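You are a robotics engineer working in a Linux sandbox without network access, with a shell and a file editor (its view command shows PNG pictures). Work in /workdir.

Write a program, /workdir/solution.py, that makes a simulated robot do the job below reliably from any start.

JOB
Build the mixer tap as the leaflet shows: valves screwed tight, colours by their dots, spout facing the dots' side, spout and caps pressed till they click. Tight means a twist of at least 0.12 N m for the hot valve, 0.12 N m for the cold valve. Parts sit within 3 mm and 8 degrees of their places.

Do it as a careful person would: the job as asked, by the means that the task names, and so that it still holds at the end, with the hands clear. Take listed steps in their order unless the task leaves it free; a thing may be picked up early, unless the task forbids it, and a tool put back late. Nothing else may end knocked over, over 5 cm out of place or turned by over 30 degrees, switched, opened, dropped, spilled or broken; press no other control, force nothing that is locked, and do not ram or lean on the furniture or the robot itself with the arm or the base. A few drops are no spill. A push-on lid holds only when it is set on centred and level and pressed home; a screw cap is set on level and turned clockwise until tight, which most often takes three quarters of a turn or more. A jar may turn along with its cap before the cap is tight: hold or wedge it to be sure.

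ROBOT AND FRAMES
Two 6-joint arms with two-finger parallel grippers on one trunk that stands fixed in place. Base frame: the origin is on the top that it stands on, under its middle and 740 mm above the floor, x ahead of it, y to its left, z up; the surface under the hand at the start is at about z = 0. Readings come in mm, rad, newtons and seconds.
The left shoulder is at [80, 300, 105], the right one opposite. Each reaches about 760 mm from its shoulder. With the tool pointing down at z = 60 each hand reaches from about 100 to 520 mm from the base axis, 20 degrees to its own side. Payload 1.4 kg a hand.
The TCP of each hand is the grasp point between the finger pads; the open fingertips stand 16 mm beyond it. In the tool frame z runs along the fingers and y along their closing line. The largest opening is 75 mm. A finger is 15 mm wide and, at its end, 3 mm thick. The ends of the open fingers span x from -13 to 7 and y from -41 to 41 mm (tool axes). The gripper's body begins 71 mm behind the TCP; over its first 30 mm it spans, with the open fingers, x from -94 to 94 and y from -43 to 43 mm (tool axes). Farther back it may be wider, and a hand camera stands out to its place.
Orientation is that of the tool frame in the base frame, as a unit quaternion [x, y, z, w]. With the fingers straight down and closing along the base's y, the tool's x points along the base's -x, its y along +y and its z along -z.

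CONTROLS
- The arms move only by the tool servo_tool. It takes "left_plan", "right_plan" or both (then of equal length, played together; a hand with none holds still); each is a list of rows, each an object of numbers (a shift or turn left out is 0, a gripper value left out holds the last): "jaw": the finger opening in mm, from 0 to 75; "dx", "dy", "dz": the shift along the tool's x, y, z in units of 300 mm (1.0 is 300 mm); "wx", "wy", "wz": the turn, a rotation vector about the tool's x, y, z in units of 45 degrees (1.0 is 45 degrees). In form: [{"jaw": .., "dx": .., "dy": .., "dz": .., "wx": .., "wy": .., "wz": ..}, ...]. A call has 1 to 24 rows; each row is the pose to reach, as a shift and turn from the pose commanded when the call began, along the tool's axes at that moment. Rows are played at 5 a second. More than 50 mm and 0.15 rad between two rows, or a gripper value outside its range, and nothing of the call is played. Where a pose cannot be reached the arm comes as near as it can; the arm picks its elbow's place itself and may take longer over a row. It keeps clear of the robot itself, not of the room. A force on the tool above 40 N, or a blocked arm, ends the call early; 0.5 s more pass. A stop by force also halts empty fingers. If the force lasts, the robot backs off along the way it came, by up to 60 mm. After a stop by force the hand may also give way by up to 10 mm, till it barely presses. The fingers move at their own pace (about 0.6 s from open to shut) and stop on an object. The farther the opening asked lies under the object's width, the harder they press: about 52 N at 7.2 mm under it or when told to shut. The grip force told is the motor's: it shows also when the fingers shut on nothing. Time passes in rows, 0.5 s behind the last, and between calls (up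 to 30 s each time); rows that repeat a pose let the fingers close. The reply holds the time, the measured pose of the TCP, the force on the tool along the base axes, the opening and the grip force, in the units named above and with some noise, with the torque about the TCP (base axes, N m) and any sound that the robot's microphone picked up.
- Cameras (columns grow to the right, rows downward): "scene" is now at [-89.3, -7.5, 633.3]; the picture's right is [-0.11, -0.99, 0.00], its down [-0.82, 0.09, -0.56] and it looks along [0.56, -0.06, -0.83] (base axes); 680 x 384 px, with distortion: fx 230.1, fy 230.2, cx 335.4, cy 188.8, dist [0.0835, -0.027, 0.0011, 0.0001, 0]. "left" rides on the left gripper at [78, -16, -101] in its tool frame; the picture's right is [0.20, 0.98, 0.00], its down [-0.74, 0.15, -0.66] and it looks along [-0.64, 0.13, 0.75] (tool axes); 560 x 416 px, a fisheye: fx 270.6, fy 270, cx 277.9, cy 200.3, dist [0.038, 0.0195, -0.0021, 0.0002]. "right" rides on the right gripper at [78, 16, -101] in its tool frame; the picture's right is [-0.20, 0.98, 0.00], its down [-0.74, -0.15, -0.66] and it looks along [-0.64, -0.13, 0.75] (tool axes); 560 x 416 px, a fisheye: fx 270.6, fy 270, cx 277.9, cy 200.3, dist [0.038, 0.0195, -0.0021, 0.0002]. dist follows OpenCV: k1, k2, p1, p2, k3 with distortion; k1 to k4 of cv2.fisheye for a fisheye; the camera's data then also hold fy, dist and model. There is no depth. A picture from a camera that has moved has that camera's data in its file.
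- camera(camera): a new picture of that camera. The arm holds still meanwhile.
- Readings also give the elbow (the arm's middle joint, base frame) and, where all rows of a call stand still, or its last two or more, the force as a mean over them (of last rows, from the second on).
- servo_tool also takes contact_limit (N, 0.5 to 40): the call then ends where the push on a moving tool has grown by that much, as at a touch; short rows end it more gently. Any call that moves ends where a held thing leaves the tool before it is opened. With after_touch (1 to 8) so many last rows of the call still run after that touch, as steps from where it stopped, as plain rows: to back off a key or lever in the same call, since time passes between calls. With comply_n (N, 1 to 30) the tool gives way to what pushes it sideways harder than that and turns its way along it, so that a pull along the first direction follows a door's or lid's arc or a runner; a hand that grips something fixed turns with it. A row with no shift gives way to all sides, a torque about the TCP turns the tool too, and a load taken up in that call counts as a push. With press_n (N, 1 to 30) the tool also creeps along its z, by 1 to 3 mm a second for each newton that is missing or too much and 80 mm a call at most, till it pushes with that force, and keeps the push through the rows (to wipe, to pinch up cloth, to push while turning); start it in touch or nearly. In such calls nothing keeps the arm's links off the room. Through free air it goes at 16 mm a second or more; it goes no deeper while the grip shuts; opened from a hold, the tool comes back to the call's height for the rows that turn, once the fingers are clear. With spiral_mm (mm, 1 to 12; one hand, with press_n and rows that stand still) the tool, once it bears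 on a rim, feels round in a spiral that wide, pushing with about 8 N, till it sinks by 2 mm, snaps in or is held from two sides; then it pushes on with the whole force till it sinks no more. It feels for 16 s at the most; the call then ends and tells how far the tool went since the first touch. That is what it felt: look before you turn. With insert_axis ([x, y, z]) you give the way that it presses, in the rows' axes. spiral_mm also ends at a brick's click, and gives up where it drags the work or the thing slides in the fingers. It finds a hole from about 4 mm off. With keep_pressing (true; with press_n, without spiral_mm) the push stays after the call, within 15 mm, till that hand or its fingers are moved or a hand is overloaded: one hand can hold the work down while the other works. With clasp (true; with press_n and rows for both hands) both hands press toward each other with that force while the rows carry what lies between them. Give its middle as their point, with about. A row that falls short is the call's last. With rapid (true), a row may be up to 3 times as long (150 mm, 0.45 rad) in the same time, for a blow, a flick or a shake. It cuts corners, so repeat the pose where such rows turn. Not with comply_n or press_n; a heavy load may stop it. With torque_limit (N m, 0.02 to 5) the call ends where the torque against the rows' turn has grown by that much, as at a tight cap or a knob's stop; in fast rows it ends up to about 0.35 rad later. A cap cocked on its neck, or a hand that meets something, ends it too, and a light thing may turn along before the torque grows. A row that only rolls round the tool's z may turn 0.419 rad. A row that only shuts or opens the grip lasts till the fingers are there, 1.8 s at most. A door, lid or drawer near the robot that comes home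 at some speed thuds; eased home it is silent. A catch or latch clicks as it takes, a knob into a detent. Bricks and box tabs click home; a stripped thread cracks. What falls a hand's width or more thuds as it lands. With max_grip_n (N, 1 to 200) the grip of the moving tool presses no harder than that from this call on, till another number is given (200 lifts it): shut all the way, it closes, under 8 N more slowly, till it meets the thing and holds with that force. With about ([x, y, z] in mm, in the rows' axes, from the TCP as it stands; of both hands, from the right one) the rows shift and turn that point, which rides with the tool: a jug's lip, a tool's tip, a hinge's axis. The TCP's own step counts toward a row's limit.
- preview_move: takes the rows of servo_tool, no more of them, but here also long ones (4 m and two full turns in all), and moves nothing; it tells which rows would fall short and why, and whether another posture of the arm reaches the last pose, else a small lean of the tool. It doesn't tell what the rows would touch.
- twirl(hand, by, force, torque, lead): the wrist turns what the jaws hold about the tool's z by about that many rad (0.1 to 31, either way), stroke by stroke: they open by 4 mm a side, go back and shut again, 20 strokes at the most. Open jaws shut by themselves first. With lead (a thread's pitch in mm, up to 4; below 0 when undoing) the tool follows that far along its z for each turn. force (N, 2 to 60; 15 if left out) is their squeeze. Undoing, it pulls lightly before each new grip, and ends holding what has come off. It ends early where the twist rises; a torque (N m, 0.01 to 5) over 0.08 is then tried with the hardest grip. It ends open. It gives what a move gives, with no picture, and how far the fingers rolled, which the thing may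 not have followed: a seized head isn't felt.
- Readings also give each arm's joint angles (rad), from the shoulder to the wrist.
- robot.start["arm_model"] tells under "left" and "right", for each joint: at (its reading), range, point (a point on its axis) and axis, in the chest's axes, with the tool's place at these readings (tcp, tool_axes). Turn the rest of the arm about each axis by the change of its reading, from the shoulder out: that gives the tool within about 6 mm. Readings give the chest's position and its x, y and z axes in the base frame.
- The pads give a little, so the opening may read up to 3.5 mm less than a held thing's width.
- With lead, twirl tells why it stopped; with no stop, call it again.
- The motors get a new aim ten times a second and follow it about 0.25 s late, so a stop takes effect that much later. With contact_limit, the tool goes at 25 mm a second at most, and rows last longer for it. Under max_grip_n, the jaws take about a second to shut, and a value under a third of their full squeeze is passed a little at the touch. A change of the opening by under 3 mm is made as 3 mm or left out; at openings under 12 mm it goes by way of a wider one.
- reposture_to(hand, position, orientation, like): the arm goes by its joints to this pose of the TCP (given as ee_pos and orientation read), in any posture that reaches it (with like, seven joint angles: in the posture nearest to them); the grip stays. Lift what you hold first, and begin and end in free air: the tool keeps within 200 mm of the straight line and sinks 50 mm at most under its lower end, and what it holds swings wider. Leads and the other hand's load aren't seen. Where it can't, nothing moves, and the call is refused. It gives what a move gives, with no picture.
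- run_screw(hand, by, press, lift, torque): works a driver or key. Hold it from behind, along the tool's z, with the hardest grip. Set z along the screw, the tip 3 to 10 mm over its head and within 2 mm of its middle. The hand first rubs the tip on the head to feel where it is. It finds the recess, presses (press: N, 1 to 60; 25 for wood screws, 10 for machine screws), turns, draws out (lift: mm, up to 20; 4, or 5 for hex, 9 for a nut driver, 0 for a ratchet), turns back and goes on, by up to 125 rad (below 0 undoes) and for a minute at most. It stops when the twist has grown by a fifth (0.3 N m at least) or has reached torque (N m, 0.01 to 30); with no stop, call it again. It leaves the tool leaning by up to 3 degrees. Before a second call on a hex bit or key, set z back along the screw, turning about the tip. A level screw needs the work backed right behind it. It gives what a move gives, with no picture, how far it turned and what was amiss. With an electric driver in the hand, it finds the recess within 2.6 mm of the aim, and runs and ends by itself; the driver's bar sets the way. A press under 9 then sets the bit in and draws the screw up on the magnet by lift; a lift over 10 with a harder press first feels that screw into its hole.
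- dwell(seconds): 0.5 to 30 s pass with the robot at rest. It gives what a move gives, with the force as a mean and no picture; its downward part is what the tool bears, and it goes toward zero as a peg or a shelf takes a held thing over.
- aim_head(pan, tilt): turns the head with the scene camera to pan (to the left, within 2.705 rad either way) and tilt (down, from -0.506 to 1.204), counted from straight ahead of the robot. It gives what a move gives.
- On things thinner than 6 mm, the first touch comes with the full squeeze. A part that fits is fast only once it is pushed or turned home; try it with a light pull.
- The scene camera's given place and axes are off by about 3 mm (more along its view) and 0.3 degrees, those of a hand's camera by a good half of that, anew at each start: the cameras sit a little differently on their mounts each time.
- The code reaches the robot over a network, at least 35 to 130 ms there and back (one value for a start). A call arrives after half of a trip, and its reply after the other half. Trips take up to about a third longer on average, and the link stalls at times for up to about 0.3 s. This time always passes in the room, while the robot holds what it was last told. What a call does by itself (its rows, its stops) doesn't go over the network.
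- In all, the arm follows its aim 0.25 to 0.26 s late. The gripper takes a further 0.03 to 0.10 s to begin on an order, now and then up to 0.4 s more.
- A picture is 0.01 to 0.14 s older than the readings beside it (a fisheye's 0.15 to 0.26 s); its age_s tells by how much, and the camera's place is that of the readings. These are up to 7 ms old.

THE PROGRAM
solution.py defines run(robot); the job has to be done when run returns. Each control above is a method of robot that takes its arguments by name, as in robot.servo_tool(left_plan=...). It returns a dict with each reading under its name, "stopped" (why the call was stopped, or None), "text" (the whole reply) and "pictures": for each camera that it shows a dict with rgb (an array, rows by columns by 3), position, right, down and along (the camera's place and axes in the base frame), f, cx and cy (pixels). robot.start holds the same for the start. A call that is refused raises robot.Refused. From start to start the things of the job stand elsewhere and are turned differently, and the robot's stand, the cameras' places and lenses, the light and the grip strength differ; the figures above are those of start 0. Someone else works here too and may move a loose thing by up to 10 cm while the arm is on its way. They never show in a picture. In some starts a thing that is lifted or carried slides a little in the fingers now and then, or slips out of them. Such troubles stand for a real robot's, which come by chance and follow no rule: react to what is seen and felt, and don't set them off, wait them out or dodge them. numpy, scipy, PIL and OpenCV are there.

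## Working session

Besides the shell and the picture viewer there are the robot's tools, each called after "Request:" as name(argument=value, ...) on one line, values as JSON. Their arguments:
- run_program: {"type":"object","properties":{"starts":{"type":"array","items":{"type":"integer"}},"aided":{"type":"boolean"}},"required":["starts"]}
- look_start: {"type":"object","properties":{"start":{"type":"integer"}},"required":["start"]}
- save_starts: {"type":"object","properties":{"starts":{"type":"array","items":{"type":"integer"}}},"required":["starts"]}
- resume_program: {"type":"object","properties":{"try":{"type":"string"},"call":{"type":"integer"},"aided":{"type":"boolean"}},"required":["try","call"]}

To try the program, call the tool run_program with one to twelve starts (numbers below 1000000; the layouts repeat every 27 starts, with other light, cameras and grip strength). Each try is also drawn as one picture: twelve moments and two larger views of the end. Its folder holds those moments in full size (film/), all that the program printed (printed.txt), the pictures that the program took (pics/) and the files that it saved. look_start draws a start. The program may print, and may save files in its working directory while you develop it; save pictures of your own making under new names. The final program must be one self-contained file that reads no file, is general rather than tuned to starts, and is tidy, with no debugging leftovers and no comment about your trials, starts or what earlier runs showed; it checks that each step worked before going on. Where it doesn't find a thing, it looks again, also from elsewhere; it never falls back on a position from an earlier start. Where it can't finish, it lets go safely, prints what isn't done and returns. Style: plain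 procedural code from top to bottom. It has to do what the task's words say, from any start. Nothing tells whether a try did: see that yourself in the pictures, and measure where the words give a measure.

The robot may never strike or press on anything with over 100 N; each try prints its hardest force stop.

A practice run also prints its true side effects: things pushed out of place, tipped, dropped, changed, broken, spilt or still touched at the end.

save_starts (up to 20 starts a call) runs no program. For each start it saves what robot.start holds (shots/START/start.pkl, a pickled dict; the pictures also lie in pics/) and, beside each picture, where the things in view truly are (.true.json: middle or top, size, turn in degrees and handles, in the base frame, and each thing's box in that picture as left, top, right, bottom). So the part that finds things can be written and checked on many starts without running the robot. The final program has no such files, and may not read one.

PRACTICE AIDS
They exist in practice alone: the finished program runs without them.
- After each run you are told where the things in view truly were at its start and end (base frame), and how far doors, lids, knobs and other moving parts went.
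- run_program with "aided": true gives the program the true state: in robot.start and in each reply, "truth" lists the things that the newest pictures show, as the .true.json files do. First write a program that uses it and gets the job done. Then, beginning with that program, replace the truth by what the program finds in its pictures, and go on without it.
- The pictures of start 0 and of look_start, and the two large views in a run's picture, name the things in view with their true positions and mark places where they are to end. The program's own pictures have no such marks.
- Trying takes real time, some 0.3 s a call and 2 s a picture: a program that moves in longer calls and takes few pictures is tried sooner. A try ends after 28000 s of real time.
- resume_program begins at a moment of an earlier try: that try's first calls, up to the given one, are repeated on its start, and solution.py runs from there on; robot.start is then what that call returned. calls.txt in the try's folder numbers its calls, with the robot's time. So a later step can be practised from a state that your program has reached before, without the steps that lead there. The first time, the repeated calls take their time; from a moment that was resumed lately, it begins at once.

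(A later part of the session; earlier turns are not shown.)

```bash
cd /workdir; cat src/c_plan.py
```

```text
# ------------------------------------------------------------------ choosing grasps

PAD = np.array([-3.0, 0.0, 7.0])
BACK_OFF = 45.0
YAWS = np.radians(np.arange(-180, 180, 15.0))
# How far a part is lifted when picked, and where its foot hovers before it goes in.
LIFT = {"valve": 32.0, "cover": 20.0, "handle": 20.0, "cap": 20.0, "spout": 30.0}
ENTRY_Z = {"valve": SOCKET_TOP, "cover": STEM_TOP, "handle": STEM_TOP, "cap": STEM_TOP, "spout": SOCKET_TOP}
HOVER = 7.0
# The hand sinks by this much while it presses the spout home.
SINK = 20.0
PAST = {"valve": 55.0, "cover": 80.0, "handle": 92.0, "cap": 109.8, "spout": 56.0}
LYING = np.radians(8)
# A standing or lying part is dragged with the fingertips set on its top: so far along its axis, and so far above that.
CROWN = {"cover": (26, 0), "handle": (17, 0), "cap": (12.5, 0)}
FLANK = {"valve": (27.5, 11.5), "cover": (9, 18.5), "cap": (6, 9.5), "spout": (75, 9)}
SYMMETRY = {"valve": YAWS, "cover": YAWS, "cap": YAWS, "handle": YAWS[::6], "spout": np.zeros(1)}


def working_hands():
    return [hand for hand in SIDE if ARM[hand]["calibrated"]]


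def rate(hand, poses, jaw, solids, load=None, on_table=False, slack=0.02):
    """A score for each tool pose from the room in its joints and around it; far below zero where it won't do.

    A hand that holds its part already makes do with a little less room than was planned for."""
    q, room = joints_for(hand, poses)
    score = np.full(room.shape, -99.0)
    reached = room > 0.012
    for barred in ARM[hand]["barred"]:
        reached &= length((q - barred) * LEVERS) > 45
    if reached.any():
        gap = clearance(hand, q[reached], jaw, solids, load, slack, on_table).min(1)
        merit = 1.5 * np.sqrt(np.minimum(room[reached], 0.25) / 0.25) + 1.5 * np.sqrt(np.clip(gap / 10, 0, 1))
        score[reached] = np.where(gap > (-1.0 if ARM[hand]["held"] else 1.0), merit - 3, -99)
    return score


def backed(poses, distance):
    return poses[0] - distance * poses[1][..., 2], poses[1]


def some(poses, index):
    return poses[0][index], poses[1][index]


def around(points, axes, floor, pad=PAD, rise=False):
    """Tool poses that have these points between the pads, drawn back or else raised till the fingertips clear the floor."""
    p = points - (axes @ pad[..., None])[..., 0]
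    lowest = p[..., 2] + np.minimum(-11 * axes[..., 2, 0], 5 * axes[..., 2, 0]) + 16 * axes[..., 2, 2]
    way = UP if rise else -axes[..., 2] / np.maximum(-axes[..., 2:, 2], 0.3)
    return p + np.maximum(floor - lowest, 0)[..., None] * way, axes


def family(yaws, z, lean, width, jaw, merit, skew=0, roll=0, pad=PAD, bend=0):
    """Grasps that differ in their turn about the part's axis. They bring the point at height z on it to pad.

    On the spout, bend moves them on along its arc."""
    return np.array([(yaw, *np.radians([lean, skew, roll, bend]), z, width, jaw, merit, *pad) for yaw in yaws])


def rough_valve_grasps():
    """Grasps that serve only to shift a lying valve: skewed ones turn it as the fingers shut, others pinch it lengthwise."""
    across = [family(YAWS, z, sign * lean, width, jaw + abs(skew) / 3, -abs(lean - 100) / 100 - abs(skew) / 30 - cost, skew)
              for z, width, jaw, cost in ((27.5, 24, 42, 0), (27.5, 24, 32, 0.5), (9, 18, 32, 0.6), (9, 18, 25, 0.8), (56, 8, 24, 1))
              for lean in (55, 75, 98, 120, 135, 143) for sign in (-1, 1) for skew in (-45, -25, 0, 25, 45)]
    lengthwise = [family(np.radians(np.arange(0, 360, 3)), z, 90 + lean, z, z + 16, -cost, 0, sign * (90 + roll),
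                         (x + out * np.cos(way), sign * z / 2, deep + out * np.sin(way)))
                  for z, out, cost in ((46, 5.5, 0.7), (34, 7.5, 1.0)) for sign in (-1, 1)
                  for x, deep, way, lean, roll in ((5, 11, 0, 0, 12), (4.5, 15.5, 0.8, 8, 8), (4.5, 15.5, 0.8, 16, 0),
                                                   (4.5, 15.5, 0.8, 0, 16), (4.5, 15.5, 0.8, 16, 16), (0, 16, 1.57, 12, 0))]
    return across + lengthwise


def grasp_families(kind):
    leans = (-25, -15, 0, 10, 20, 30, 38, 44, 47, 50, 53)
    if kind == "valve":
        return [family(YAWS, 27.5, lean, 24, jaw, -min(abs(lean), 60) / 100 - cost) for jaw, cost in ((42, 0), (33, 0.5))
                for lean in (*range(-75, -50, 3), *range(-45, 61, 15), *range(66, 80, 3))]
    if kind == "handle":
        return [family(YAWS[first::6], 8.5, lean, width, jaw, -abs(lean - 20) / 50 - cost)
                for first, width, jaw, cost in ((0, 57, 75, 0), (3, 30, 48, 1.2)) for lean in leans]
    if kind == "spout":
        riser = [family([yaw], z, lean, 18, jaw, -z / 80 - abs(abs(lean) - 60) / 60 - cost) for jaw, cost in ((44, 0), (32, 0.8))
                 for z in (48, 65, 85) for yaw in YAWS for lean in (-90, -75, -60, -45, 30, 45, 60, 75, 90)]
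        return riser + [family([yaw], ARC_CENTRE[2], lean, 18, 38, -3 - bend / 200 - abs(abs(lean) - 90) / 90, bend=bend)
                        for bend in (0, 55, 90, 130, 175) for yaw in YAWS[::2] for lean in (-130, -110, -90, -70, -50, 50, 70, 90, 110, 130)]
    z, width = (6, 37) if kind == "cover" else (4, 19)
    return [family(YAWS, z + high, lean, width, width + spare, -min(abs(lean - 20), 45) / 50 - high / 8 - (spare < 18) / 2)
            for lean in (*leans, 130, 138) for spare in (18, 10) for high in (0, 8 if kind == "cover" else 3)]


def picks(hand, part, pose, solids, rough=False):
    """The best way to take the part at this pose, for each family of grasps that has one."""
    kind, upright = part["kind"], is_upright(pose)
    rough = rough and kind == "valve" and not upright
    families = rough_valve_grasps() if rough else grasp_families(kind)
    member, table = np.repeat(np.arange(len(families)), [len(rows) for rows in families]), np.vstack(families)
    yaw, lean, skew, roll, bend, z, width, jaw, merit = table[:, :9].T
    local = ARC_CENTRE + np.einsum("nij,nj->ni", rot(0, bend), z[:, None] * UP - ARC_CENTRE)
    points, gripped = pose[0] + local @ pose[1].T, rot(2, skew) @ pose[1]
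    axes = gripped @ rot(0, bend) @ tool_axes(yaw, lean) @ rot(2, roll)
    tools = around(points, axes, pose[0][2] + (22 if kind == "valve" else 2.5) if upright else 2.0, table[:, 9:], kind != "valve")
    askew = np.abs(axes[:, 2, 1]) * (roll == 0)
    score = np.where((axes[:, 2, 2] < 0.02) & (askew < (0.55 if rough else 0.3)), merit - 2 * askew, -99)
    lift, back = LIFT[kind] if upright else 18.0, 30.0 if rough else BACK_OFF
    score[joints_for(hand, shifted(tools, lift * UP))[1] < 0.012] = -99
    solids = solids + moved(SOLIDS[kind], pose)
    for size in set(jaw):
        for distance, share in ((0, 0.6), (back, 0.2), (18, 0.2), (9, 0), (0.7 * back, 0)):
            k = np.nonzero((score > -50) & (jaw == size))[0]
            rating = rate(hand, backed(some(tools, k), distance), size, solids, on_table=True)
            score[k] += np.where(rating < -50, -99, rating * share)
    found = []
    for i in set(member[score > -50]):
        k = np.argmax(np.where(member == i, score, -999))
        spin = rot(2, yaw[k] if kind in ("cover", "cap") else 0)
        in_hand = chain(inverse(some(tools, k)), (points[k] - gripped[k] @ local[k], gripped[k] @ spin))
        found.append(dict(hand=hand, tool=some(tools, k), in_hand=in_hand, width=width[k], jaw=jaw[k],
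                          lift=lift, back=back, score=score[k], ease=score[k]))
    return sorted(found, key=lambda pick: -pick["score"])


def rate_places(hand, kind, in_hand, width, poses, rise, solids, on_table=False):
    """Scores for setting a held part down at these poses from the height rise, and for letting go there."""
    tools = chain(poses, inverse(in_hand))
    score = rate(hand, shifted(tools, rise * UP), width, solids, load_balls(kind, in_hand))
    for way, share in ((tools, 0.7), (backed(tools, 25), 0.1)):
        k = score > -50
        rating = rate(hand, some(way, k), width + 12, solids, on_table=on_table)
        score[k] += np.where(rating < -50, -99, rating * share)
    return score


def best_seat(hand, kind, side, in_hand, width, solids):
    """The best pose for a held part at its place on the board, and its score.

    A valve first rests on top of its thread. The spout may go in at any turn if need be, and be turned afterward."""
    turns = YAWS if kind == "spout" else SYMMETRY[kind]
    seats = chain(WORLD["board"], (np.tile([SOCKET_X[side], 0, SEAT_Z[kind] + 5 * (kind == "valve")], (len(turns), 1)), rot(2, turns)))
    score = rate_places(hand, kind, in_hand, width, seats, ENTRY_Z[kind] + HOVER + 3 - seats[0][0, 2], solids)
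    if kind == "spout":
        pressed = rate(hand, shifted(chain(seats, inverse(in_hand)), -SINK * UP), width, solids)
        score += np.where(np.abs(turns) < 0.01, np.maximum(pressed, -3.5) / 2 + 0.4, -3 - np.abs(turns) / 3)
    return score.max(), some(seats, score.argmax())


def direct_plan(part, pose, side):
    """The best pick, with either hand, from which the part can go straight to its seat."""
    best = None
    for hand in working_hands():
        solids = obstacles(hand, part, other=PARK)
        for pick in picks(hand, part, pose, solids):
            if best and pick["score"] < best["score"]:
                break
            score, seat = best_seat(hand, part["kind"], side, pick["in_hand"], pick["width"], solids)
            if score > -50 and (not best or score + pick["score"] > best["score"]):
                best = dict(pick, score=score + pick["score"], seat=seat)
    return best


def bare_spots(gap):
    gaps = np.min([solid_distance(shape, WORLD["spots"] + 10 * UP) for shape in table_solids() + POST], 0)
    return WORLD["spots"][gaps > gap]


def spot_poses(kind, pose):
    """A part, now at rest at this pose, set on every bare spot of the table at every turn."""
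    spots, axes = bare_spots(50), pose[1]
    rests = [] if kind == "spout" else [(np.zeros(3), rot(2, yaw_of(axes)))]
    if kind == "valve":
        level = tool_axes(np.arctan2(*axes[1::-1, 2]), 0)[:, 0] * -np.cos(LYING) - UP * np.sin(LYING)
        rests = [(11.7 * UP - 30 * level, turn_onto(axes[:, 2], level) @ axes)]
    elif kind == "spout" or kind in ON_SIDE and not is_upright(pose):
        rests += [on_side(kind, np.zeros(3), 0, way) for way in (-1, 1)]
    feet, turns = (np.concatenate(values) for values in zip(*[chain((0, rot(2, YAWS)), rest) for rest in rests]))
    poses = (spots[:, None] + feet).reshape(-1, 3), np.tile(turns, (len(spots), 1, 1))
    P = poses[0][:, None] + BALLS[kind][:, :3] @ poses[1].transpose(0, 2, 1)
    return some(poses, (least_gap(P, BALLS[kind][:, 3], table_solids() + POST) > 15) & on_table(P, 40).all(1))


def detour_plan(part, side):
    """A pick and a bare spot of the table from which the part can then go straight to its seat."""
    kind, foot = part["kind"], part["pose"][0]
    poses = spot_poses(kind, part["pose"])
    turned = poses[1]
    handy = {}
    for hand in SIDE:
        lying = turned[:, 2, 2] < 0.5
        heading, lean = np.where(lying[:, None], -turned[:, :, 2], poses[0] - arm_foot(hand)), np.radians(20 + 25 * lying)
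        room = joints_for(hand, (poses[0] + 15 * UP, tool_axes(np.arctan2(heading[:, 1], heading[:, 0]), lean)))[1]
        handy[hand] = np.clip(room, 0, 0.25) * 4
    options = []
    for hand in working_hands():
        solids = obstacles(hand, part, other=PARK)
        for pick in picks(hand, part, part["pose"], solids, rough=True)[:6:2]:
            k = np.nonzero(np.maximum(*handy.values()) > 0.3)[0]
            score = pick["score"] + rate_places(hand, kind, pick["in_hand"], pick["width"], some(poses, k), 30, solids, True)
            score -= length(poses[0][k] - foot) / 600
            options += [(value, i, pick) for value, i in zip(score, k) if value > -50]
    best = None
    for hand in SIDE:
        options.sort(key=lambda option: -option[0] - handy[hand][option[1]] - RANDOM.random())
        for value, i, pick in options[:30]:
            onward = direct_plan(part, some(poses, i), side)
            if onward and (not best or value + onward["score"] > best["score"]):
                best = dict(pick, score=value + onward["score"], spot=some(poses, i))
    return best


def flip_plan(part):
    """A pick, and a spot on which an upturned handle is stood on one spoke, to be tipped on over."""
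    spots, options = bare_spots(70), []
    spots = np.repeat(spots[np.argsort(length(spots - part["pose"][0]))[:40]], len(YAWS), 0)
    for hand in working_hands():
        solids = obstacles(hand, part, other=PARK)
        for pick in [pick for pick in picks(hand, part, part["pose"], solids) if pick["width"] > 50]:
            tool = pick["in_hand"][1].T
            for tilt in np.radians([64, 72, 80, 88]):
                leaning = min((turn(way * tilt * tool[:, 1]) for way in (-1, 1)), key=lambda R: (R @ tool)[2, 2])
                poses = with_middle("handle", spots + 25 * UP, np.resize(rot(2, YAWS) @ leaning, (len(spots), 3, 3)))
                score = rate_places(hand, "handle", pick["in_hand"], pick["width"], poses, 35, solids, True)
                score += pick["score"] / 2 + 6 * tilt - length(poses[0] - part["pose"][0]) / 300
                options += [dict(pick, score=score[k], spot=some(poses, k)) for k in np.argsort(-score)[:1] if score[k] > -50]
    return max(options, key=lambda plan: plan["score"], default=None)


def tip_poses(hand, part, point, count):
    """Tool poses that set the shut fingertips down on a point on or beside a part, and their scores."""
    solids, way = obstacles(hand, part, other=PARK), point - arm_foot(hand)
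    lean = RANDOM.uniform(0, 1.2, count)
    R = tool_axes(np.arctan2(way[1], way[0]) + RANDOM.normal(0, 0.5, count), lean) @ rot(2, RANDOM.uniform(-2.3, 2.3, count))
    corners = patch([-10, 4], [-1.5, 1.5], 16) @ R.transpose(0, 2, 1)
    weights = np.exp(-corners[..., 2:] / 1.5)
    tools = point - (corners * weights).sum(1) / weights.sum(1), R
    score = rate(hand, shifted(tools, -2 * UP * (point[2] > 5)), 0, solids, on_table=True) - lean
    for rise, share in ((4, 0), (12, 0), (26, 0.3)):
        k = np.nonzero(score > -50)[0]
        rating = rate(hand, shifted(some(tools, k), rise * UP), 0, solids + moved(SOLIDS[part["kind"]], part["pose"]))
        score[k] += np.where(rating < -50, -99, rating * share)
    best = np.argsort(-score - RANDOM.random(count))[:min(25, (score > -50).sum())]
    return some(tools, best), score[best]


def drag_shifts(part):
    """Shifts along which a part can slide over the table, and how much handier each would leave it."""
    balls, shifts = load_balls(part["kind"], part["pose"]), np.vstack([circle(r, 0, 24) for r in (20, 45, 80, 120)])
    P = balls[:, :3] + np.linspace(0, 1, 13)[:, None, None, None] * shifts[:, None]
    solids = table_solids(part) + POST + arm_mount("left") + arm_mount("right")
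    gap = (np.min([solid_distance(shape, P) for shape in solids], 0) - balls[:, 3]).min(2)
    out = np.min([length(P.mean(2) - arm_foot(hand)) for hand in working_hands()], 0)
    handy = np.minimum(gap, 45) / 20 - np.maximum(out - 430, 0) / 60
    free = (gap >= np.minimum(gap[0] - 0.5, 8)).all(0) & on_table(P[-1].mean(1), 70)
    return shifts[free], (handy[-1] - handy[0])[free]


def drag_plan(part, count=4000):
    """A way to set the fingertips on top of a part and draw it to where it is easier to take."""
    tops = CROWN if is_upright(part["pose"]) else FLANK if abs(part["pose"][1][2, 2]) < 0.5 else {}
    if part["kind"] not in tops:
        return None
    (shifts, gains), (along, above), best = drag_shifts(part), tops[part["kind"]], None
    for hand in working_hands() if len(shifts) else ():
        solids = obstacles(hand, part, other=PARK)
        tools, scores = tip_poses(hand, part, part["pose"][0] + along * part["pose"][1][:, 2] + above * UP, count)
        for p, R, score in zip(*tools, scores):
            ends = [rate(hand, (p + t * shifts, np.tile(R, (len(shifts), 1, 1))), 0, solids, slack=0.08) for t in (0.25, 0.5, 0.75, 1)]
            value = score + 2 * gains + 0.3 * np.min(ends, 0)
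            k = value.argmax()
            if value[k] > (best["score"] if best else -20):
                way = np.linspace(0, 1, int(length(shifts[k]) / 24) + 2)[:, None] * shifts[k]
                best = dict(hand=hand, tool=(p, R), way=way, end=shifted(part["pose"], shifts[k]), score=value[k], gain=gains[k])
    return best if best and best["gain"] > 0.3 or count > 50000 else drag_plan(part, 5 * count) or best


def swing_plan(part):
    """A way to set the fingertips beside the stem of a lying valve and sweep it round till it is easier to take."""
    if part["kind"] != "valve" or is_upright(part["pose"]):
        return None
    (foot, axes), best = part["pose"], None
    pivot, along = (foot + 22 * axes[:, 2]) * FLAT, unit(axes[:, 2] * FLAT)

    def ease(pose):
        return max([pick["score"] for hand in working_hands()
                    for pick in picks(hand, part, pose, obstacles(hand, part, other=PARK), True)], default=-6)

    now = ease(part["pose"])
    for angle in np.radians([-25, 25, -50, 50, -75, 75, -100, 100]):
        angles = angle * np.linspace(0, 1, 6)
        poses = swung(part["pose"], pivot, angles)
        balls = np.array([load_balls("valve", pose) for pose in zip(*poses)])
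        gap = (np.min([solid_distance(shape, balls[..., :3]) for shape in table_solids(part)], 0) - balls[..., 3]).min(1)
        gain = ease(some(poses, -1)) - now if gap.min() > min(gap[0], 0) - 3 else 0
        behind = -np.sign(angle) * np.cross(UP, along)
        way = np.vstack([39 * along + 14 * behind, rot(2, angles[1:]) @ (39 * along + 7 * behind)])
        for hand in working_hands() if gain > 0.3 else ():
            (p, R), score = tip_poses(hand, part, pivot + way[0] + 1.5 * UP, 8000)
            for shift in way - way[0] if len(score) else ():
                score += 0.1 * rate(hand, (p + shift, R), 0, obstacles(hand, part, other=PARK), on_table=True)
            value = score + 2 * gain - abs(angle) / 2
            if len(score) and score.max() > -8 and (not best or value.max() > best["score"]):
                best = dict(hand=hand, tool=some((p, R), score.argmax()), way=way - way[0], end=some(poses, -1), score=value.max(), gain=gain)
    return best
```

```bash
cd /workdir; cat src/k_handle.py
```

```text
# ------------------------------------------------------------------ taking up and letting go

GRIP = {"valve": 200, "cover": 30, "handle": 200, "cap": 200, "spout": 200}
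PRESS = 4


def refit(picture, part):
    """Measures a loose part anew where it is expected. False if it doesn't show there."""
    kind, pose = part["kind"], part["pose"]
    searches = [(resting_doubt(kind, pose, 6 * wider, 2 * wider, 3 if kind == "valve" else 1), 20 * wider) for wider in (1, 2)]
    if kind == "spout":
        searches = [(doubt(pose, pose[0], [2, 2, 1], [0.5, 0.5, 1]), 8) if part.get("in_stand") else (doubt(pose, middle(kind, pose), 4, 2), 20)]
    for cov, reach in searches:
        fit = seek_outline(picture, kind, part["side"], pose, cov, table_solids(part), reach, 4)
        if fit["share"] > LEAST_SHARE[kind] and fit["support"] > max(15, 0.75 * reach) and (kind != "spout" or fit["strain"] < 12):
            part["pose"] = fit["pose"]
            return True
    return False


def grip_doubt(hand, slide, pivot):
    """Covariance of a held part that may have slid and pivoted between the pads by so much."""
    tool = tool_pose(hand)
    return doubt(held_pose(hand), tool[0] + tool[1] @ PAD, np.array([1, 0.25, 1]) * slide, np.array([0.4, 1, 0.4]) * pivot, tool[1])


def measure_held(hand, picture, cov, blur=0, over=(np.zeros(3), np.eye(3))):
    """Corrects how the held part sits in the fingers, and returns the doubt left in that; None if it doesn't show.

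    over: how the picture shows the surroundings shifted from where they are thought to be."""
    part, tool = ARM[hand]["held"], chain(over, tool_pose(hand))

    def attempt(pivot, slack, reach, sunk=0):
        spin = rot(1, np.radians(pivot))
        start = shifted(chain(chain(tool, (PAD - spin @ PAD, spin)), part["in_hand"]), -sunk * UP)
        return refine(picture, part["kind"], part["side"], start, cov + grip_doubt(hand, *slack), blur, table_solids(), reach)

    best = attempt(0, (0, 0), 10)
    fits = [best] + [attempt(pivot, (1.5, 4), 10) for pivot in (-18, -9, 9, 18) if part["kind"] == "valve"]
    slid = [attempt(0, (2, 3), 10, sunk) for sunk in (7, 14, 21) if part["kind"] in ("valve", "spout") and picture["camera"] == hand]
    fits += [dict(fit, merit=fit["merit"] - 18) for fit in slid if fit and fit["merit"] > 18]
    if not any(fits) and (picture["camera"] == hand or part["kind"] == "spout"):
        fits = [attempt(0, (6, 7), 26)] + [attempt(pivot, (3, 5), 14) for pivot in (-28, -14, 14, 28) if part["kind"] != "spout"]
    best = max([fit for fit in fits if fit], key=lambda fit: fit["merit"] + 6 * (fit is best), default=None)
    if best:
        part["in_hand"] = chain(inverse(tool), best["pose"])
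    return best and best["cov"]


def holding(hand):
    """Whether the part is still between the fingers. If it isn't, it will be searched for under the hand."""
    held = ARM[hand]["held"]
    if held and set_jaw(hand, 0, GRIP[held["kind"]]) < 3:
        ARM[hand]["held"] = None
        count_as_fallen(held, tool_pose(hand)[0])
    return ARM[hand]["held"] is not None


def still_there(part, hand):
    """Looks once more before a part is touched, and measures it anew if it shows well enough for that."""
    picture, before = photograph(hand), part["pose"]
    note_fixtures(picture)
    shown = in_view(picture, load_balls(part["kind"], before)[:, :3], 400).mean() > 0.45
    there = (part.get("in_stand") or shown) and refit(picture, part) or part.get("in_stand") or not shown
    found = part["pose"]
    note_parts(picture)
    if there:
        part["pose"] = found
    else:
        part["range"] = 999
        search_again(before[0])
    return there and is_known(part)


def close_in(hand, tool):
    """Brings the open fingers to a grasp along their own direction. False if something holds them off."""
    if not settle(hand, backed(tool, 22), 1):
        return False
    if lower(hand, tool, 6, -tool[1][:, 2], 8):
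        return True
    ease_off(hand, read_pose(hand)[1])
    return length(tool_pose(hand)[0] - tool[0]) < 4.5


def lift(hand, tool):
    """Raises the gripped part with the tool going to this pose, and higher where it sags or slides. True if it is held."""
    high = middle(ARM[hand]["held"]["kind"], chain(tool, ARM[hand]["held"]["in_hand"]))[2]
    for _ in range(3):
        slide(hand, tool, step=6)
        if not holding(hand):
            return False
        measure_held(hand, photograph(hand), grip_doubt(hand, 2, 3))
        short = high - middle(ARM[hand]["held"]["kind"], held_pose(hand))[2]
        tool = shifted(tool, short * UP)
        if short < 10 or joints_for(hand, tool)[1] < 0:
            break
    return True


def pick_up(part, plan):
    """Goes near a part, looks again, and takes it if it is still there. True when it is in the hand."""
    hand, kind, planned = plan["hand"], part["kind"], part["pose"]
    if not (park(OTHER[hand]) and reach(hand, backed(plan["tool"], plan["back"]), plan["jaw"]) and still_there(part, hand)):
        return False
    found = part["pose"]
    tool = chain(found, chain(inverse(planned), plan["tool"]))
    q, room = joints_for(hand, tool)
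    if (length(tool[0] - plan["tool"][0]) > 14 or length(turn_vector(found[1] @ planned[1].T)) > 0.25 or room < 0
            or clearance(hand, q, plan["jaw"], obstacles(hand))[0, 1] < -1):
        return False
    if close_in(hand, tool):
        narrowest, widest = (4, 50) if "spot" in plan else (plan["width"] - 6, plan["width"] + 4)
        if kind == "spout":
            narrowest, widest = plan["width"] - 1.8, plan["width"] + 1.8
        if narrowest < set_jaw(hand, 0, GRIP[kind]) < widest or kind == "handle" and abs(opening(hand) - plan["width"]) < 4:
            part.update(pose=None, in_hand=plan["in_hand"], gripped=plan["in_hand"],
                        width=max(plan["width"], opening(hand)), in_stand=False)
            ARM[hand]["held"] = part
            return lift(hand, shifted(tool, plan["lift"] * UP))
    ARM[hand]["barred"].append(q)
    set_jaw(hand, plan["jaw"])
    slide(hand, backed(tool, plan["back"]), fresh=True)
    part["range"] = 0 if part.get("in_stand") else 999
    return False


def drag(part, plan):
    """Goes near a part, looks again, sets the shut fingertips down lightly and draws them along the planned way."""
    hand, planned = plan["hand"], part["pose"]
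    if not (park(OTHER[hand]) and reach(hand, shifted(plan["tool"], 26 * UP), 0) and still_there(part, hand)):
        return
    shift = chain(part["pose"], chain(inverse(planned), plan["tool"]))[0] - plan["tool"][0]
    tool = shifted(plan["tool"], shift)
    if length(shift) > 12:
        return
    if settle(hand, shifted(tool, 8 * UP), 1):
        lower(hand, tool, patience=9)
        going = bear_down(hand, PRESS, np.zeros(3))
        for step in np.diff(plan["way"], axis=0):
            going = going and tool_pose(hand)[0][2] > tool[0][2] - 9 and bear_down(hand, PRESS, step)
        part["pose"] = plan["end"] if going else part["pose"]
    nudge(hand, 15 * UP, 8)
    slide(hand, shifted(tool_pose(hand), 15 * UP), fresh=True)
    part["range"] = 999


def let_go(hand, pose):
    """Opens the fingers and draws them back from the part, which now lies at this pose."""
    part, tool = ARM[hand]["held"], tool_pose(hand)
    set_jaw(hand, min(opening(hand) + 14, part["width"] + 12))
    ARM[hand]["held"] = None
    part["pose"] = pose
    slide(hand, backed(tool, 25), step=8, fresh=True)


def lower(hand, pose, step=3.0, up=UP, patience=3.5, guided=False):
    """Lowers the tool to a pose in short steps; False if it is held up. Unless guided, it is steered at each step."""
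    lag = 0
    while lag < patience:
        above = (tool_pose(hand)[0] - pose[0]) @ up
        if above < 0.6:
            return True
        down = min(above, step)
        if not (nudge(hand, -down * up) if guided else slide(hand, shifted(pose, (above - down) * up), fresh=True)):
            return False
        lag = max(0, lag + max(down, 1.5) - above + (tool_pose(hand)[0] - pose[0]) @ up)
    return False


def tip_over(hand, axis):
    """Vaults a handle, which stands on one spoke with its axis this way, on over it, while it pivots in a light grip."""
    set_jaw(hand, 0, 8)
    bear_down(hand, PRESS, np.zeros(3))
    for _ in range(2):
        bear_down(hand, PRESS, (9 + 14 * axis[2]) * unit(axis * FLAT))


def put_down(hand, spot):
    """Lays the held part on a spot of the table."""
    part = ARM[hand]["held"]
    tool = chain(spot, inverse(part["gripped"]))
    if not (reach(hand, shifted(tool, 30 * UP)) and holding(hand)):
        return False
    picture = photograph(hand)
    measure_held(hand, picture, grip_doubt(hand, 2, 3))
    note_parts(picture)
    balls = load_balls(part["kind"], chain(tool, part["in_hand"]))
    if min((solid_distance(shape, balls[:, :3]) - balls[:, 3]).min() for shape in table_solids()) < 8:
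        return False
    tool = shifted(tool, (0.5 - (balls[:, 2] - balls[:, 3]).min()) * UP)
    settle(hand, shifted(tool, 8 * UP), 2)
    lower(hand, tool)
    if part["kind"] == "handle" and not is_upright(spot):
        tip_over(hand, spot[1][:, 2])
    let_go(hand, spot)
    if not is_upright(spot):
        WORLD["fallen"].add(part["kind"])
    part["range"] = 999
    return True


def set_aside(hand):
    """Lays the held part on a bare spot nearby as it lay when it was taken, or failing that right under the hand."""
    for spare in (1, 2, 3, 5, 8, 12):
        if not holding(hand):
            return
        part = ARM[hand]["held"]
        poses = spot_poses(part["kind"], part["lay"])
        score = rate_places(hand, part["kind"], part["gripped"], part["width"], shifted(poses, spare * UP), 30, obstacles(hand), True)
        score -= length(poses[0] - tool_pose(hand)[0]) / 300 + RANDOM.random(len(score)) / 3
        if len(score) and score.max() > -50 and put_down(hand, some(poses, score.argmax())):
            return
    if holding(hand):
        part, axes = ARM[hand]["held"], read_pose(hand)[1]
        lower(hand, shifted(tool_pose(hand), -lowest_point(part["kind"], held_pose(hand))[2] * UP))
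        ease_off(hand, axes)
        let_go(hand, held_pose(hand))
        count_as_fallen(part, part["pose"][0])
```

```bash
cd /workdir; cat src/l_mount.py src/z_run.py
```

```text
# ------------------------------------------------------------------ putting parts in their places

# Offsets for the trials at a seat, along and across the direction in which the held part's place is least sure.
TRIALS = [(0, 0), (0, 0), (0, 0), (-2, 0), (2, 0), (0, 2), (0, -2), (-4.5, 0), (4.5, 0)]
# The doubt in its place with which a part is tried.
SURE = {"valve": 0.9, "cover": 3.0, "handle": 1.2, "cap": 1.2, "spout": 0.7}
THREAD, PITCH = 5.0, 5.0 / 3
FLATS = np.pi / 3
TIGHT = 0.3
CLICKING = ("cap", "spout")
SQUARE = np.radians(4)


def board_in(picture):
    """The board as this picture shows it, and the doubt in that: near the hand it is truer than the calibration."""
    board, fit = WORLD["board"], measure_board(picture, False, 0.42, 15)
    return (fit["pose"], 2 * fit["cov"]) if fit else (board, doubt(board, picture["eye"], 2, 0.6))


def push_down(hand, force, **options):
    down = (read_pose(hand)[1].T @ -UP).tolist()
    send(hand, [ARM[hand]["aim"] or read_pose(hand)] * 10, press_n=force, insert_axis=down, **options)


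def bear(hand, push, axes):
    """A step toward pushing straight down with this force, while the soft joints try to turn the tool from these axes."""
    force, now = np.array(NOW[hand + "_ft_force"]), read_pose(hand)
    aim = ARM[hand]["aim"] or now
    shift = unit(force * FLAT) * np.clip(0.7 * (length(force * FLAT) - 2), 0, 8) + np.clip(0.9 * (force[2] - push), -8, 8) * UP
    return send(hand, [(aim[0] + shift, turn(0.6 * turn_vector(axes @ now[1].T)) @ aim[1])] * 2)


def ease_off(hand, axes):
    """Gives way till the tool hardly presses any more, but no higher than the arm can have been bent."""
    start, bent = read_pose(hand)[0], 0.5 * NOW[hand + "_ft_force"][2] + 1
    aside = 8 + 0.5 * length(NOW[hand + "_ft_force"])
    for step in range(12):
        force, (position, turned) = np.array(NOW[hand + "_ft_force"]), read_pose(hand)
        if force[2] < 5 and length(force * FLAT) < 9 or (position - start)[2] > bent or length((position - start) * FLAT) > aside:
            break
        bear(hand, 1.5, axes if step < 3 else turned)


def least_sure(cov):
    """The largest level spread of a place, and its direction."""
    values, vectors = np.linalg.eigh(cov[..., :2, :2])
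    return np.sqrt(values[..., 1]), vectors[..., 1]


def watch(hand, point, merit):
    """Brings the free hand to a view of a point on the held part. merit rates the camera's places; zero won't do."""
    other = OTHER[hand]
    views = [view_options(other, point, near, far, openness=10) for near, far in ((140, 300), (300, 600))]
    q, score = (np.concatenate(values) for values in zip(*views))
    if not (ARM[other]["calibrated"] and len(q)):
        return False
    lowered, worth = moved(arm_solids(hand, joints(hand)), (-30 * UP, np.eye(3))), merit(true_camera(other, q)[0])
    score = np.where((worth > 0) & (clearance(other, q, 75, lowered)[:, 1] > 14), score + 8 * worth, -99)
    return any(score[k] > -50 and travel(other, q[k], 75) for k in np.argsort(-score)[:2])


def observe(hand, camera, board, cov):
    """Measures the held part against the board in a new picture. Returns the doubt left; None if it doesn't show."""
    picture = photograph(camera)
    seen, blur = board_in(picture)
    return measure_held(hand, picture, cov, carried(blur, held_pose(hand)[0] - seen[0]), chain(seen, inverse(board)))


def locate_held(hand, board, cov, views):
    """Measures the held part with both hands' cameras, and from up to so many new views while its place is in doubt."""
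    def merit(eyes):
        way = held_pose(hand)[0] - eyes
        along = way[:, :, None] * way[:, None]
        error = (length(way)[:, None, None] ** 2 * np.eye(3) - along) / 500 ** 2 + along / 60 ** 2
        after = least_sure(np.linalg.inv(np.linalg.inv(cov[:3, :3]) + np.linalg.inv(error)))[0]
        return np.maximum(0.85 - after / least_sure(cov)[0], 0)

    def looked(camera):
        left = observe(hand, camera, board, cov)
        return cov if left is None else left

    cov = looked(hand)
    if not is_parked(OTHER[hand]):
        cov = looked(OTHER[hand])
    for _ in range(views):
        if least_sure(cov)[0] < SURE[ARM[hand]["held"]["kind"]] or not watch(hand, held_pose(hand)[0] + 6 * UP, merit):
            break
        cov = looked(OTHER[hand])
    return cov


def feed(hand, seat):
    """Feeds the held part past the mouth of its seat, which is given in the board's frame. True if it shows there."""
    part, board = ARM[hand]["held"], WORLD["board"]
    kind, entry = part["kind"], ENTRY_Z[part["kind"]]

    def tool_at(z, aside=0):
        return shifted(chain(chain(board, (seat[0] * FLAT + z * UP, seat[1])), inverse(part["in_hand"])), aside)

    def stirred(cov, slide, pivot):
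        return cov + grip_doubt(hand, slide, pivot) + doubt(seat, seat[0], slide / 2, 0.2)

    if not (reach(hand, tool_at(entry + HOVER + 3)) and holding(hand)):
        return False
    board, cov = board_in(photograph(hand))[0], np.zeros((6, 6))
    for trial, (along, across) in enumerate(TRIALS):
        for views in (2, 1, 0):
            cov = locate_held(hand, board, stirred(cov, 2.5, 3) if views == 2 and trial % 3 == 0 else stirred(cov, 0.4, 0.2), views)
            way = np.r_[least_sure(cov)[1], 0]
            aside = along * way + across * np.cross(UP, way)
            goal, tool = tool_at(entry + HOVER, aside), tool_pose(hand)
            q, room = joints_for(hand, tool_at(seat[0][2]))
            if length(turn_vector(goal[1] @ tool[1].T)) > 0.17 or room < 0 or clearance(hand, q, opening(hand), table_solids()).min() < -3:
                return False
            settle(hand, goal, 0.7)
            if length((goal[0] - tool[0]) * FLAT) < 2.5:
                break
        axes = read_pose(hand)[1]
        lower(hand, tool_at(entry - 1, aside), patience=4.5)
        if not lower(hand, tool_at(seat[0][2] + (2 if kind == "spout" else -2)), 3, patience=6, guided=True) and kind == "valve" and trial > 1:
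            push_down(hand, 10, spiral_mm=4)
        if NOW["clicked"]:
            return True
        if not holding(hand):
            return False
        ease_off(hand, axes)
        cov = locate_held(hand, board, stirred(cov, 1.5, 2), 0)
        foot = chain(inverse(board), held_pose(hand))[0]
        if foot[2] < PAST[kind] and length((foot - seat[0]) * FLAT) < 6:
            return True
        if abs(foot[2] - entry) < 6:
            gain = cov[2] / (cov[2, 2] + 0.5)
            part["in_hand"] = chain(inverse(tool_pose(hand)), nudged(held_pose(hand), gain * (entry + 0.3 - foot[2])))
            cov = cov - np.outer(gain, cov[2])
        nudge(hand, (entry + HOVER - foot[2]) * UP)
        settle(hand, shifted(tool_pose(hand), (entry + HOVER + 2 - held_pose(hand)[0][2]) * UP), 2)
    return False


def face_front(hand, part):
    """Turns the spout, gripped loose in its socket, till its outlet is straight ahead. After the click it is locked."""
    foot, axes = part["pose"]
    outlet, start = foot + axes @ SPOUT_LINE[-2], tool_pose(hand)
    for _ in range(4):
        if not watch(hand, outlet, lambda eyes: np.maximum(3 * length(np.cross(unit(outlet - eyes), axes[:, 0])) - 2.2, 0.01)):
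            break
        seen = off_seat(photograph(OTHER[hand]), part, [0.4, 0.4, 2], 1.2, np.radians(np.arange(-15, 16, 3)))
        if seen and seen["blur"] < np.radians(1):
            if abs(seen["yaw"]) < np.radians(2):
                break
            settle(hand, swung(start, foot, yaw_of(tool_pose(hand)[1] @ start[1].T) - seen["yaw"]), 3)
    park(OTHER[hand])


def press_home(hand, part):
    """Pushes the held part down, harder step by step, till there is a click. Then takes the push off."""
    if part["kind"] == "spout" and not NOW["clicked"]:
        face_front(hand, part)
    (start, axes), push = read_pose(hand), 6.0
    for _ in range(45):
        if NOW["clicked"] or length((read_pose(hand)[0] - start) * [2, 2, 1]) > 32 or not bear(hand, push, axes):
            break
        push += 2 if length(NOW[hand + "_ft_force"] * FLAT) < 7 else 0.3
    ease_off(hand, axes)


def release(plan):
    set_jaw(plan["hand"], plan["jaw"])
    slide(plan["hand"], backed(tool_pose(plan["hand"]), BACK_OFF), fresh=True)


def on_axis(in_hand):
    """Whether a grip lies on the part's own axis, so that a push goes straight down it."""
    return length(inverse(in_hand)[0] * FLAT) < 18


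def share_of_turn(pick, foot, angle, solids):
    """How much of a turn about a part's foot the arm can make with this grasp, and still let go."""
    tools = swung(pick["tool"], foot, angle * np.arange(1, 13) / 12)
    ratings = [rate(pick["hand"], way, pick["jaw"], solids) for way in (tools, backed(tools, BACK_OFF))]
    return np.cumprod(np.min(ratings, 0) > -50).mean()


def take_again(part, pose, angle=0.0):
    """Grips a part that stands on the board at this pose, to turn it by an angle or else to press it. Returns the grasp, or None."""
    kind, plans = part["kind"], []
    for hand in working_hands():
        solids = obstacles(hand, part, other=PARK)
        plans += [dict(pick, share=share_of_turn(pick, pose[0], angle, solids) if angle else float(on_axis(pick["in_hand"])))
                  for pick in picks(hand, part, pose, solids)]
    plan = max((pick for pick in plans if pick["share"]), default=None,
               key=lambda pick: pick["score"] + 8 * pick["share"] - 8 * pick["tool"][1][2, 2] * (kind != "spout") + RANDOM.random() / 2)
    hand = plan and plan["hand"]
    if not (plan and park(OTHER[hand]) and reach(hand, backed(plan["tool"], BACK_OFF), plan["jaw"])):
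        return None
    tool = chain(board_in(photograph(hand))[0], chain(inverse(WORLD["board"]), plan["tool"]))
    if close_in(hand, tool) and abs(set_jaw(hand, 0, GRIP[kind]) - plan["width"]) < 5:
        return plan
    release(plan)
    return None


def turn_by(part, pose, angle):
    """Turns a part that stands on the board at this pose by as much of an angle as one stroke allows. Returns that much."""
    plan = take_again(part, pose, angle)
    if not plan:
        return 0.0
    hand, angle = plan["hand"], angle * plan["share"]
    tool = tool_pose(hand)
    tools = swung(tool, chain(tool, plan["in_hand"])[0], np.linspace(0, angle, int(abs(angle) / 0.1) + 2)[1:])
    if send(hand, [as_read(hand, step) for step in zip(*tools)], fresh=True):
        settle(hand, some(tools, -1), 1)
    gone = yaw_of(tool_pose(hand)[1] @ tool[1].T)
    release(plan)
    return gone


def off_front(pose):
    """The turn that would make the spout face the dots' side."""
    return yaw_of(WORLD["board"][1] @ pose[1].T)


def turn_to_front(part):
    """Turns the spout, while it is loose in its socket, stroke by stroke till it shows about facing the dots' side."""
    for _ in range(8):
        foot = part["pose"][0]
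        picture = not part["clicked"] and look_at(middle("spout", part["pose"]), 220, 320, part)
        seen = picture and off_seat(picture, part, [0.4, 0.4, 2], 1.5, np.radians(np.arange(-48, 49, 6)))
        if seen and seen["blur"] < np.radians(3):
            part["pose"] = swung(part["pose"], foot, seen["yaw"])
        angle = off_front(part["pose"])
        if abs(angle) < 0.1:
            part["pose"] = foot, WORLD["board"][1]
            return True
        if not part["clicked"]:
            part["pose"] = swung(part["pose"], foot, turn_by(part, shifted(part["pose"], 2 * UP), angle))
    return False


def press_again(part, high):
    """Presses a part home that stands this high over its seat."""
    plan = take_again(part, shifted(part["pose"], high * UP))
    if plan:
        if part["kind"] in CLICKING:
            press_home(plan["hand"], part)
        else:
            axes = read_pose(plan["hand"])[1]
            push_down(plan["hand"], 10, spiral_mm=3)
            ease_off(plan["hand"], axes)
        release(plan)


def off_seat(picture, part, shifts=(0.4, 0.4, 5), tilt=0.5, turns=(0,)):
    """How far over its seat a picture shows a part, how far turned, and the doubt in that turn. None if it isn't there."""
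    kind, board = part["kind"], board_in(picture)[0]
    seat = chain(board, chain(inverse(WORLD["board"]), part["pose"]))
    others = table_solids(part, WORLD["board"]) + moved(SOLIDS["board"], board)
    cov = doubt(seat, seat[0], shifts, [tilt, tilt, 5])
    fits = [seek_outline(picture, kind, part["side"], (seat[0], rot(2, angle) @ seat[1]), cov, others, 4 + 2 * shifts[2]) for angle in turns]
    fit = max(fits, key=lambda fit: fit["merit"])
    if fit["share"] < LEAST_SHARE[kind]:
        return None
    return dict(high=(fit["pose"][0] - seat[0])[2], yaw=yaw_of(fit["pose"][1] @ seat[1].T), blur=np.sqrt(fit["cov"][5, 5]))


def checked_height(part):
    """How far over its seat a part stands, as the nearer hand or else a view from elsewhere shows it; None if it isn't there."""
    hand = min(working_hands(), key=lambda hand: length(tool_pose(hand)[0] - part["pose"][0]))
    seen = off_seat(photograph(hand), part) if length(tool_pose(hand)[0] - part["pose"][0]) < 200 else None
    for near, far in ((150, 220), (200, 280)):
        if seen is None or seen["high"] > 2.5:
            picture = look_at(middle(part["kind"], part["pose"]), near, far, part)
            seen = picture and off_seat(picture, part) or seen
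    return seen and seen["high"]


def square_up(part):
    """Looks at a mounted handle, and turns it back if two views in a row show that it isn't square to the board.

    False if it was last seen well out of square."""
    foot, yaws, out = part["pose"][0], [], 0
    for _ in range(10):
        picture = look_at(foot + 33 * UP, 130, 210)
        seen = picture and off_seat(picture, part, [0.4, 0.4, 0.6], 0.5, np.radians(np.arange(-40, 41, 10)))
        yaws += [seen["yaw"]] if seen else []
        if seen and len(yaws) > 1 and abs(yaws[-1] - yaws[-2]) < 1.5 * SQUARE:
            out = np.mean(yaws[-2:])
            if abs(out) < SQUARE:
                break
            if turn_by(part, swung(part["pose"], foot, out), -out):
                yaws, out = [], 0
    return abs(out) < 2 * SQUARE


def nut_grips(board, side, yaws, lean, high):
    """Tool poses that hold the nut of a valve standing this high over its seat."""
    foot = board[0] + board[1] @ [SOCKET_X[side], 0, SEAT_Z["valve"]] + np.reshape(high, (-1, 1)) * UP
    return around(foot + 27.5 * UP, tool_axes(yaws, lean), foot[:, 2] + 23.5)


def stroke_plan(side):
    """The hand, lean, first heading and sweep that turn a valve farthest at one go."""
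    yaws, options = np.radians(np.arange(360, -360, -5.0)), []
    for hand in SIDE:
        solids = obstacles(hand, other=PARK)
        for lean in np.radians([0, 12, 24, 36, 48, -12]):
            low, high = (nut_grips(WORLD["board"], side, yaws, lean, z) for z in (1, THREAD))
            good = (rate(hand, low, 42, solids) > -2) & (rate(hand, backed(high, BACK_OFF), 42, solids) > -2.5)
            run = 0
            for yaw, usable_here in zip(yaws, good & ARM[hand]["calibrated"]):
                run = run + 1 if usable_here else 0
                sweep = np.radians(5 * (run - 1))
                options.append((min(sweep, 3.7) - 2.5 * abs(lean) + 0.1 * sweep, hand, lean, yaw + sweep, sweep))
    return max((option for option in options if option[4] > 0.65), default=[0])[1:]


def screw_down(part):
    """Turns a valve clockwise, stroke by stroke, till it twice resists with a firm twist."""
    side, plan = part["side"], stroke_plan(part["side"])
    if not plan:
        return False
    hand, lean, first, sweep = plan
    board, turned = WORLD["board"], 0.0

    def grips(yaws, turns):
        return nut_grips(board, side, np.atleast_1d(yaws), lean, np.maximum(THREAD - PITCH * turns / (2 * np.pi) - 0.5, 0))

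    def swing(start, end, turns, **options):
        yaws = np.linspace(start, end, int(abs(end - start) / 0.135) + 2)[1:]
        poses = zip(*grips(yaws, turns + max(start - end, 0) * np.linspace(0, 1, len(yaws))))
        return send(hand, [as_read(hand, pose) for pose in poses], **options)

    if not (park(OTHER[hand]) and reach(hand, backed(some(grips(first, 0), 0), BACK_OFF), 42)):
        return False
    board, yaw, stops = board_in(photograph(hand))[0], first, 0
    for _ in range(40):
        if turned > 5 * 2 * np.pi or not settle(hand, some(grips(yaw, turned), 0), 1) or not 19 < set_jaw(hand, 0, 30) < 27:
            break
        end = max(first - sweep, yaw - 3.45)
        while stops < 2 and yaw > end + 0.25:
            before = tool_pose(hand)[1]
            free = swing(yaw, end, turned, torque_limit=TIGHT)
            gone = yaw - end if free else -turn_vector(tool_pose(hand)[1] @ before.T)[2]
            resisted = "torque" in (NOW["stopped"] or "")
            yaw, turned, stops = yaw - gone, turned + gone, 0 if not resisted else stops + 1 if gone < 0.35 else 1
            if not resisted:
                break
        if stops == 2:
            break
        set_jaw(hand, 42)
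        back = min(yaw + FLATS * max(np.floor((first - yaw) / FLATS + 0.01), 1), first)
        swing(yaw, back, turned, fresh=True)
        yaw = back
    set_jaw(hand, 42)
    slide(hand, backed(tool_pose(hand), BACK_OFF), fresh=True)
    return stops == 2


def make_fast(part):
    """Screws or presses a part down on its seat till it shows there and is tight or has clicked. False if it won't."""
    NOW["clicked"] = part["clicked"]
    for _ in range(6):
        tight = part["kind"] != "valve" or screw_down(part)
        high = checked_height(part)
        if part["kind"] in CLICKING and NOW["clicked"]:
            return True
        if high is None:
            count_as_fallen(part, part["pose"][0])
            return False
        if part["kind"] not in CLICKING and tight and high < 2.5:
            return True
        if part["kind"] != "valve":
            press_again(part, max(high, 1.5))
    return False


def put_in_place(hand, side, loosely):
    """Takes the held part to its seat and lets it go there. One that clicks is pressed first, unless it is to stay loose."""
    part, NOW["clicked"] = ARM[hand]["held"], False
    kind = part["kind"]
    for _ in range(3):
        score, seat = best_seat(hand, kind, side, part["in_hand"], part["width"], obstacles(hand))
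        fed = score > -50 and feed(hand, chain(inverse(WORLD["board"]), seat))
        if fed or not holding(hand):
            break
    press = fed and not loosely and (kind == "cap" or kind == "spout" and on_axis(part["in_hand"]) and abs(off_front(seat)) < 0.1)
    if not (press and kind == "spout"):
        park(OTHER[hand])
    if fed:
        if press:
            press_home(hand, dict(part, pose=seat))
        part.update(seated=(kind, side), clicked=NOW["clicked"])
        let_go(hand, shifted(seat, -THREAD * UP * (kind == "valve")))


def plan_for(parts, side):
    """The part to take next and how: straight to its seat, by way of a better spot, or first dragged out of a tight place."""
    tight = []
    for planner in (lambda part: direct_plan(part, part["pose"], side), lambda part: detour_plan(part, side), swing_plan, drag_plan):
        plans = [(part, plan) for part in parts for plan in [planner(part)] if plan]
        for part, plan in sorted(plans, key=lambda pair: -pair[1]["score"]):
            easy = plan["score"] > -3.3 or "spot" in plan and plan["ease"] > -2.6 or part["kind"] == "spout"
            if plan["gain"] > 0.3 if "gain" in plan else easy:
                return part, plan
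            tight.append((part, plan))
    return tight[0] if tight else (None, None)


def mount(kind, side, loosely=False):
    """Finds a part of this kind and gets it to its seat, trying again after whatever goes amiss on the way.

    Where the spout on its stand bars the way to a part, it waits loosely in its socket till its turn comes."""
    searches, dead_ends = 0, 0
    for _ in range(28):
        for hand in SIDE:
            set_aside(hand)
        for part in [part for part in WORLD["parts"] if part["seated"] == (kind, side)]:
            done = (kind != "spout" or turn_to_front(part)) and (loosely or make_fast(part))
            if done or is_known(part):
                return done
        parts = find_parts(kind, side, 1)
        if not parts:
            searches += 1
            if searches > 2:
                return False
            WORLD["fallen"].add(kind)
            search_again(WORLD["search_centre"])
            continue
        part, plan = plan_for(parts, side)
        if not plan or plan.get("gain", 9) < 0.6:
            spouts = [spout for spout in loose_parts("spout") if spout is not parts[0] and length(spout["pose"][0] - parts[0]["pose"][0]) < 250]
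            if spouts and mount("spout", None, True):
                continue
        if not plan:
            dead_ends += 1
            if dead_ends > 8:
                return False
            for part in parts:
                part["range"] = 0 if part.get("in_stand") else 999
            continue
        hand, part["lay"] = plan["hand"], part["pose"]
        if "way" in plan:
            drag(part, plan)
            continue
        if not pick_up(part, plan):
            continue
        if "spot" in plan:
            put_down(hand, plan["spot"])
        else:
            put_in_place(hand, side, loosely)
    return False


def run(robot):
    NOW.update(robot.start, robot=robot)
    note_mounts(robot.start)
    for hand in SIDE:
        raise_arm(hand)
    left_over, square = list(STEPS), {}
    if survey_station() and survey_parts():
        while left_over and mount(*left_over[0]):
            kind, side = left_over.pop(0)
            for part in WORLD["parts"] if kind in CLICKING else ():
                if part["seated"] and part["kind"] == "handle" and side in (None, part["seated"][1]):
                    square[part["seated"][1]] = square_up(part)
        for hand in SIDE:
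            set_aside(hand)
            park(hand)
    faults = [f"the {side} {kind}" if side else f"the {kind}" for kind, side in left_over]
    faults += [f"squaring the {side} handle" for side in square if not square[side]]
    print("Not done: " + ", ".join(faults) if faults else "The tap is built.")
```

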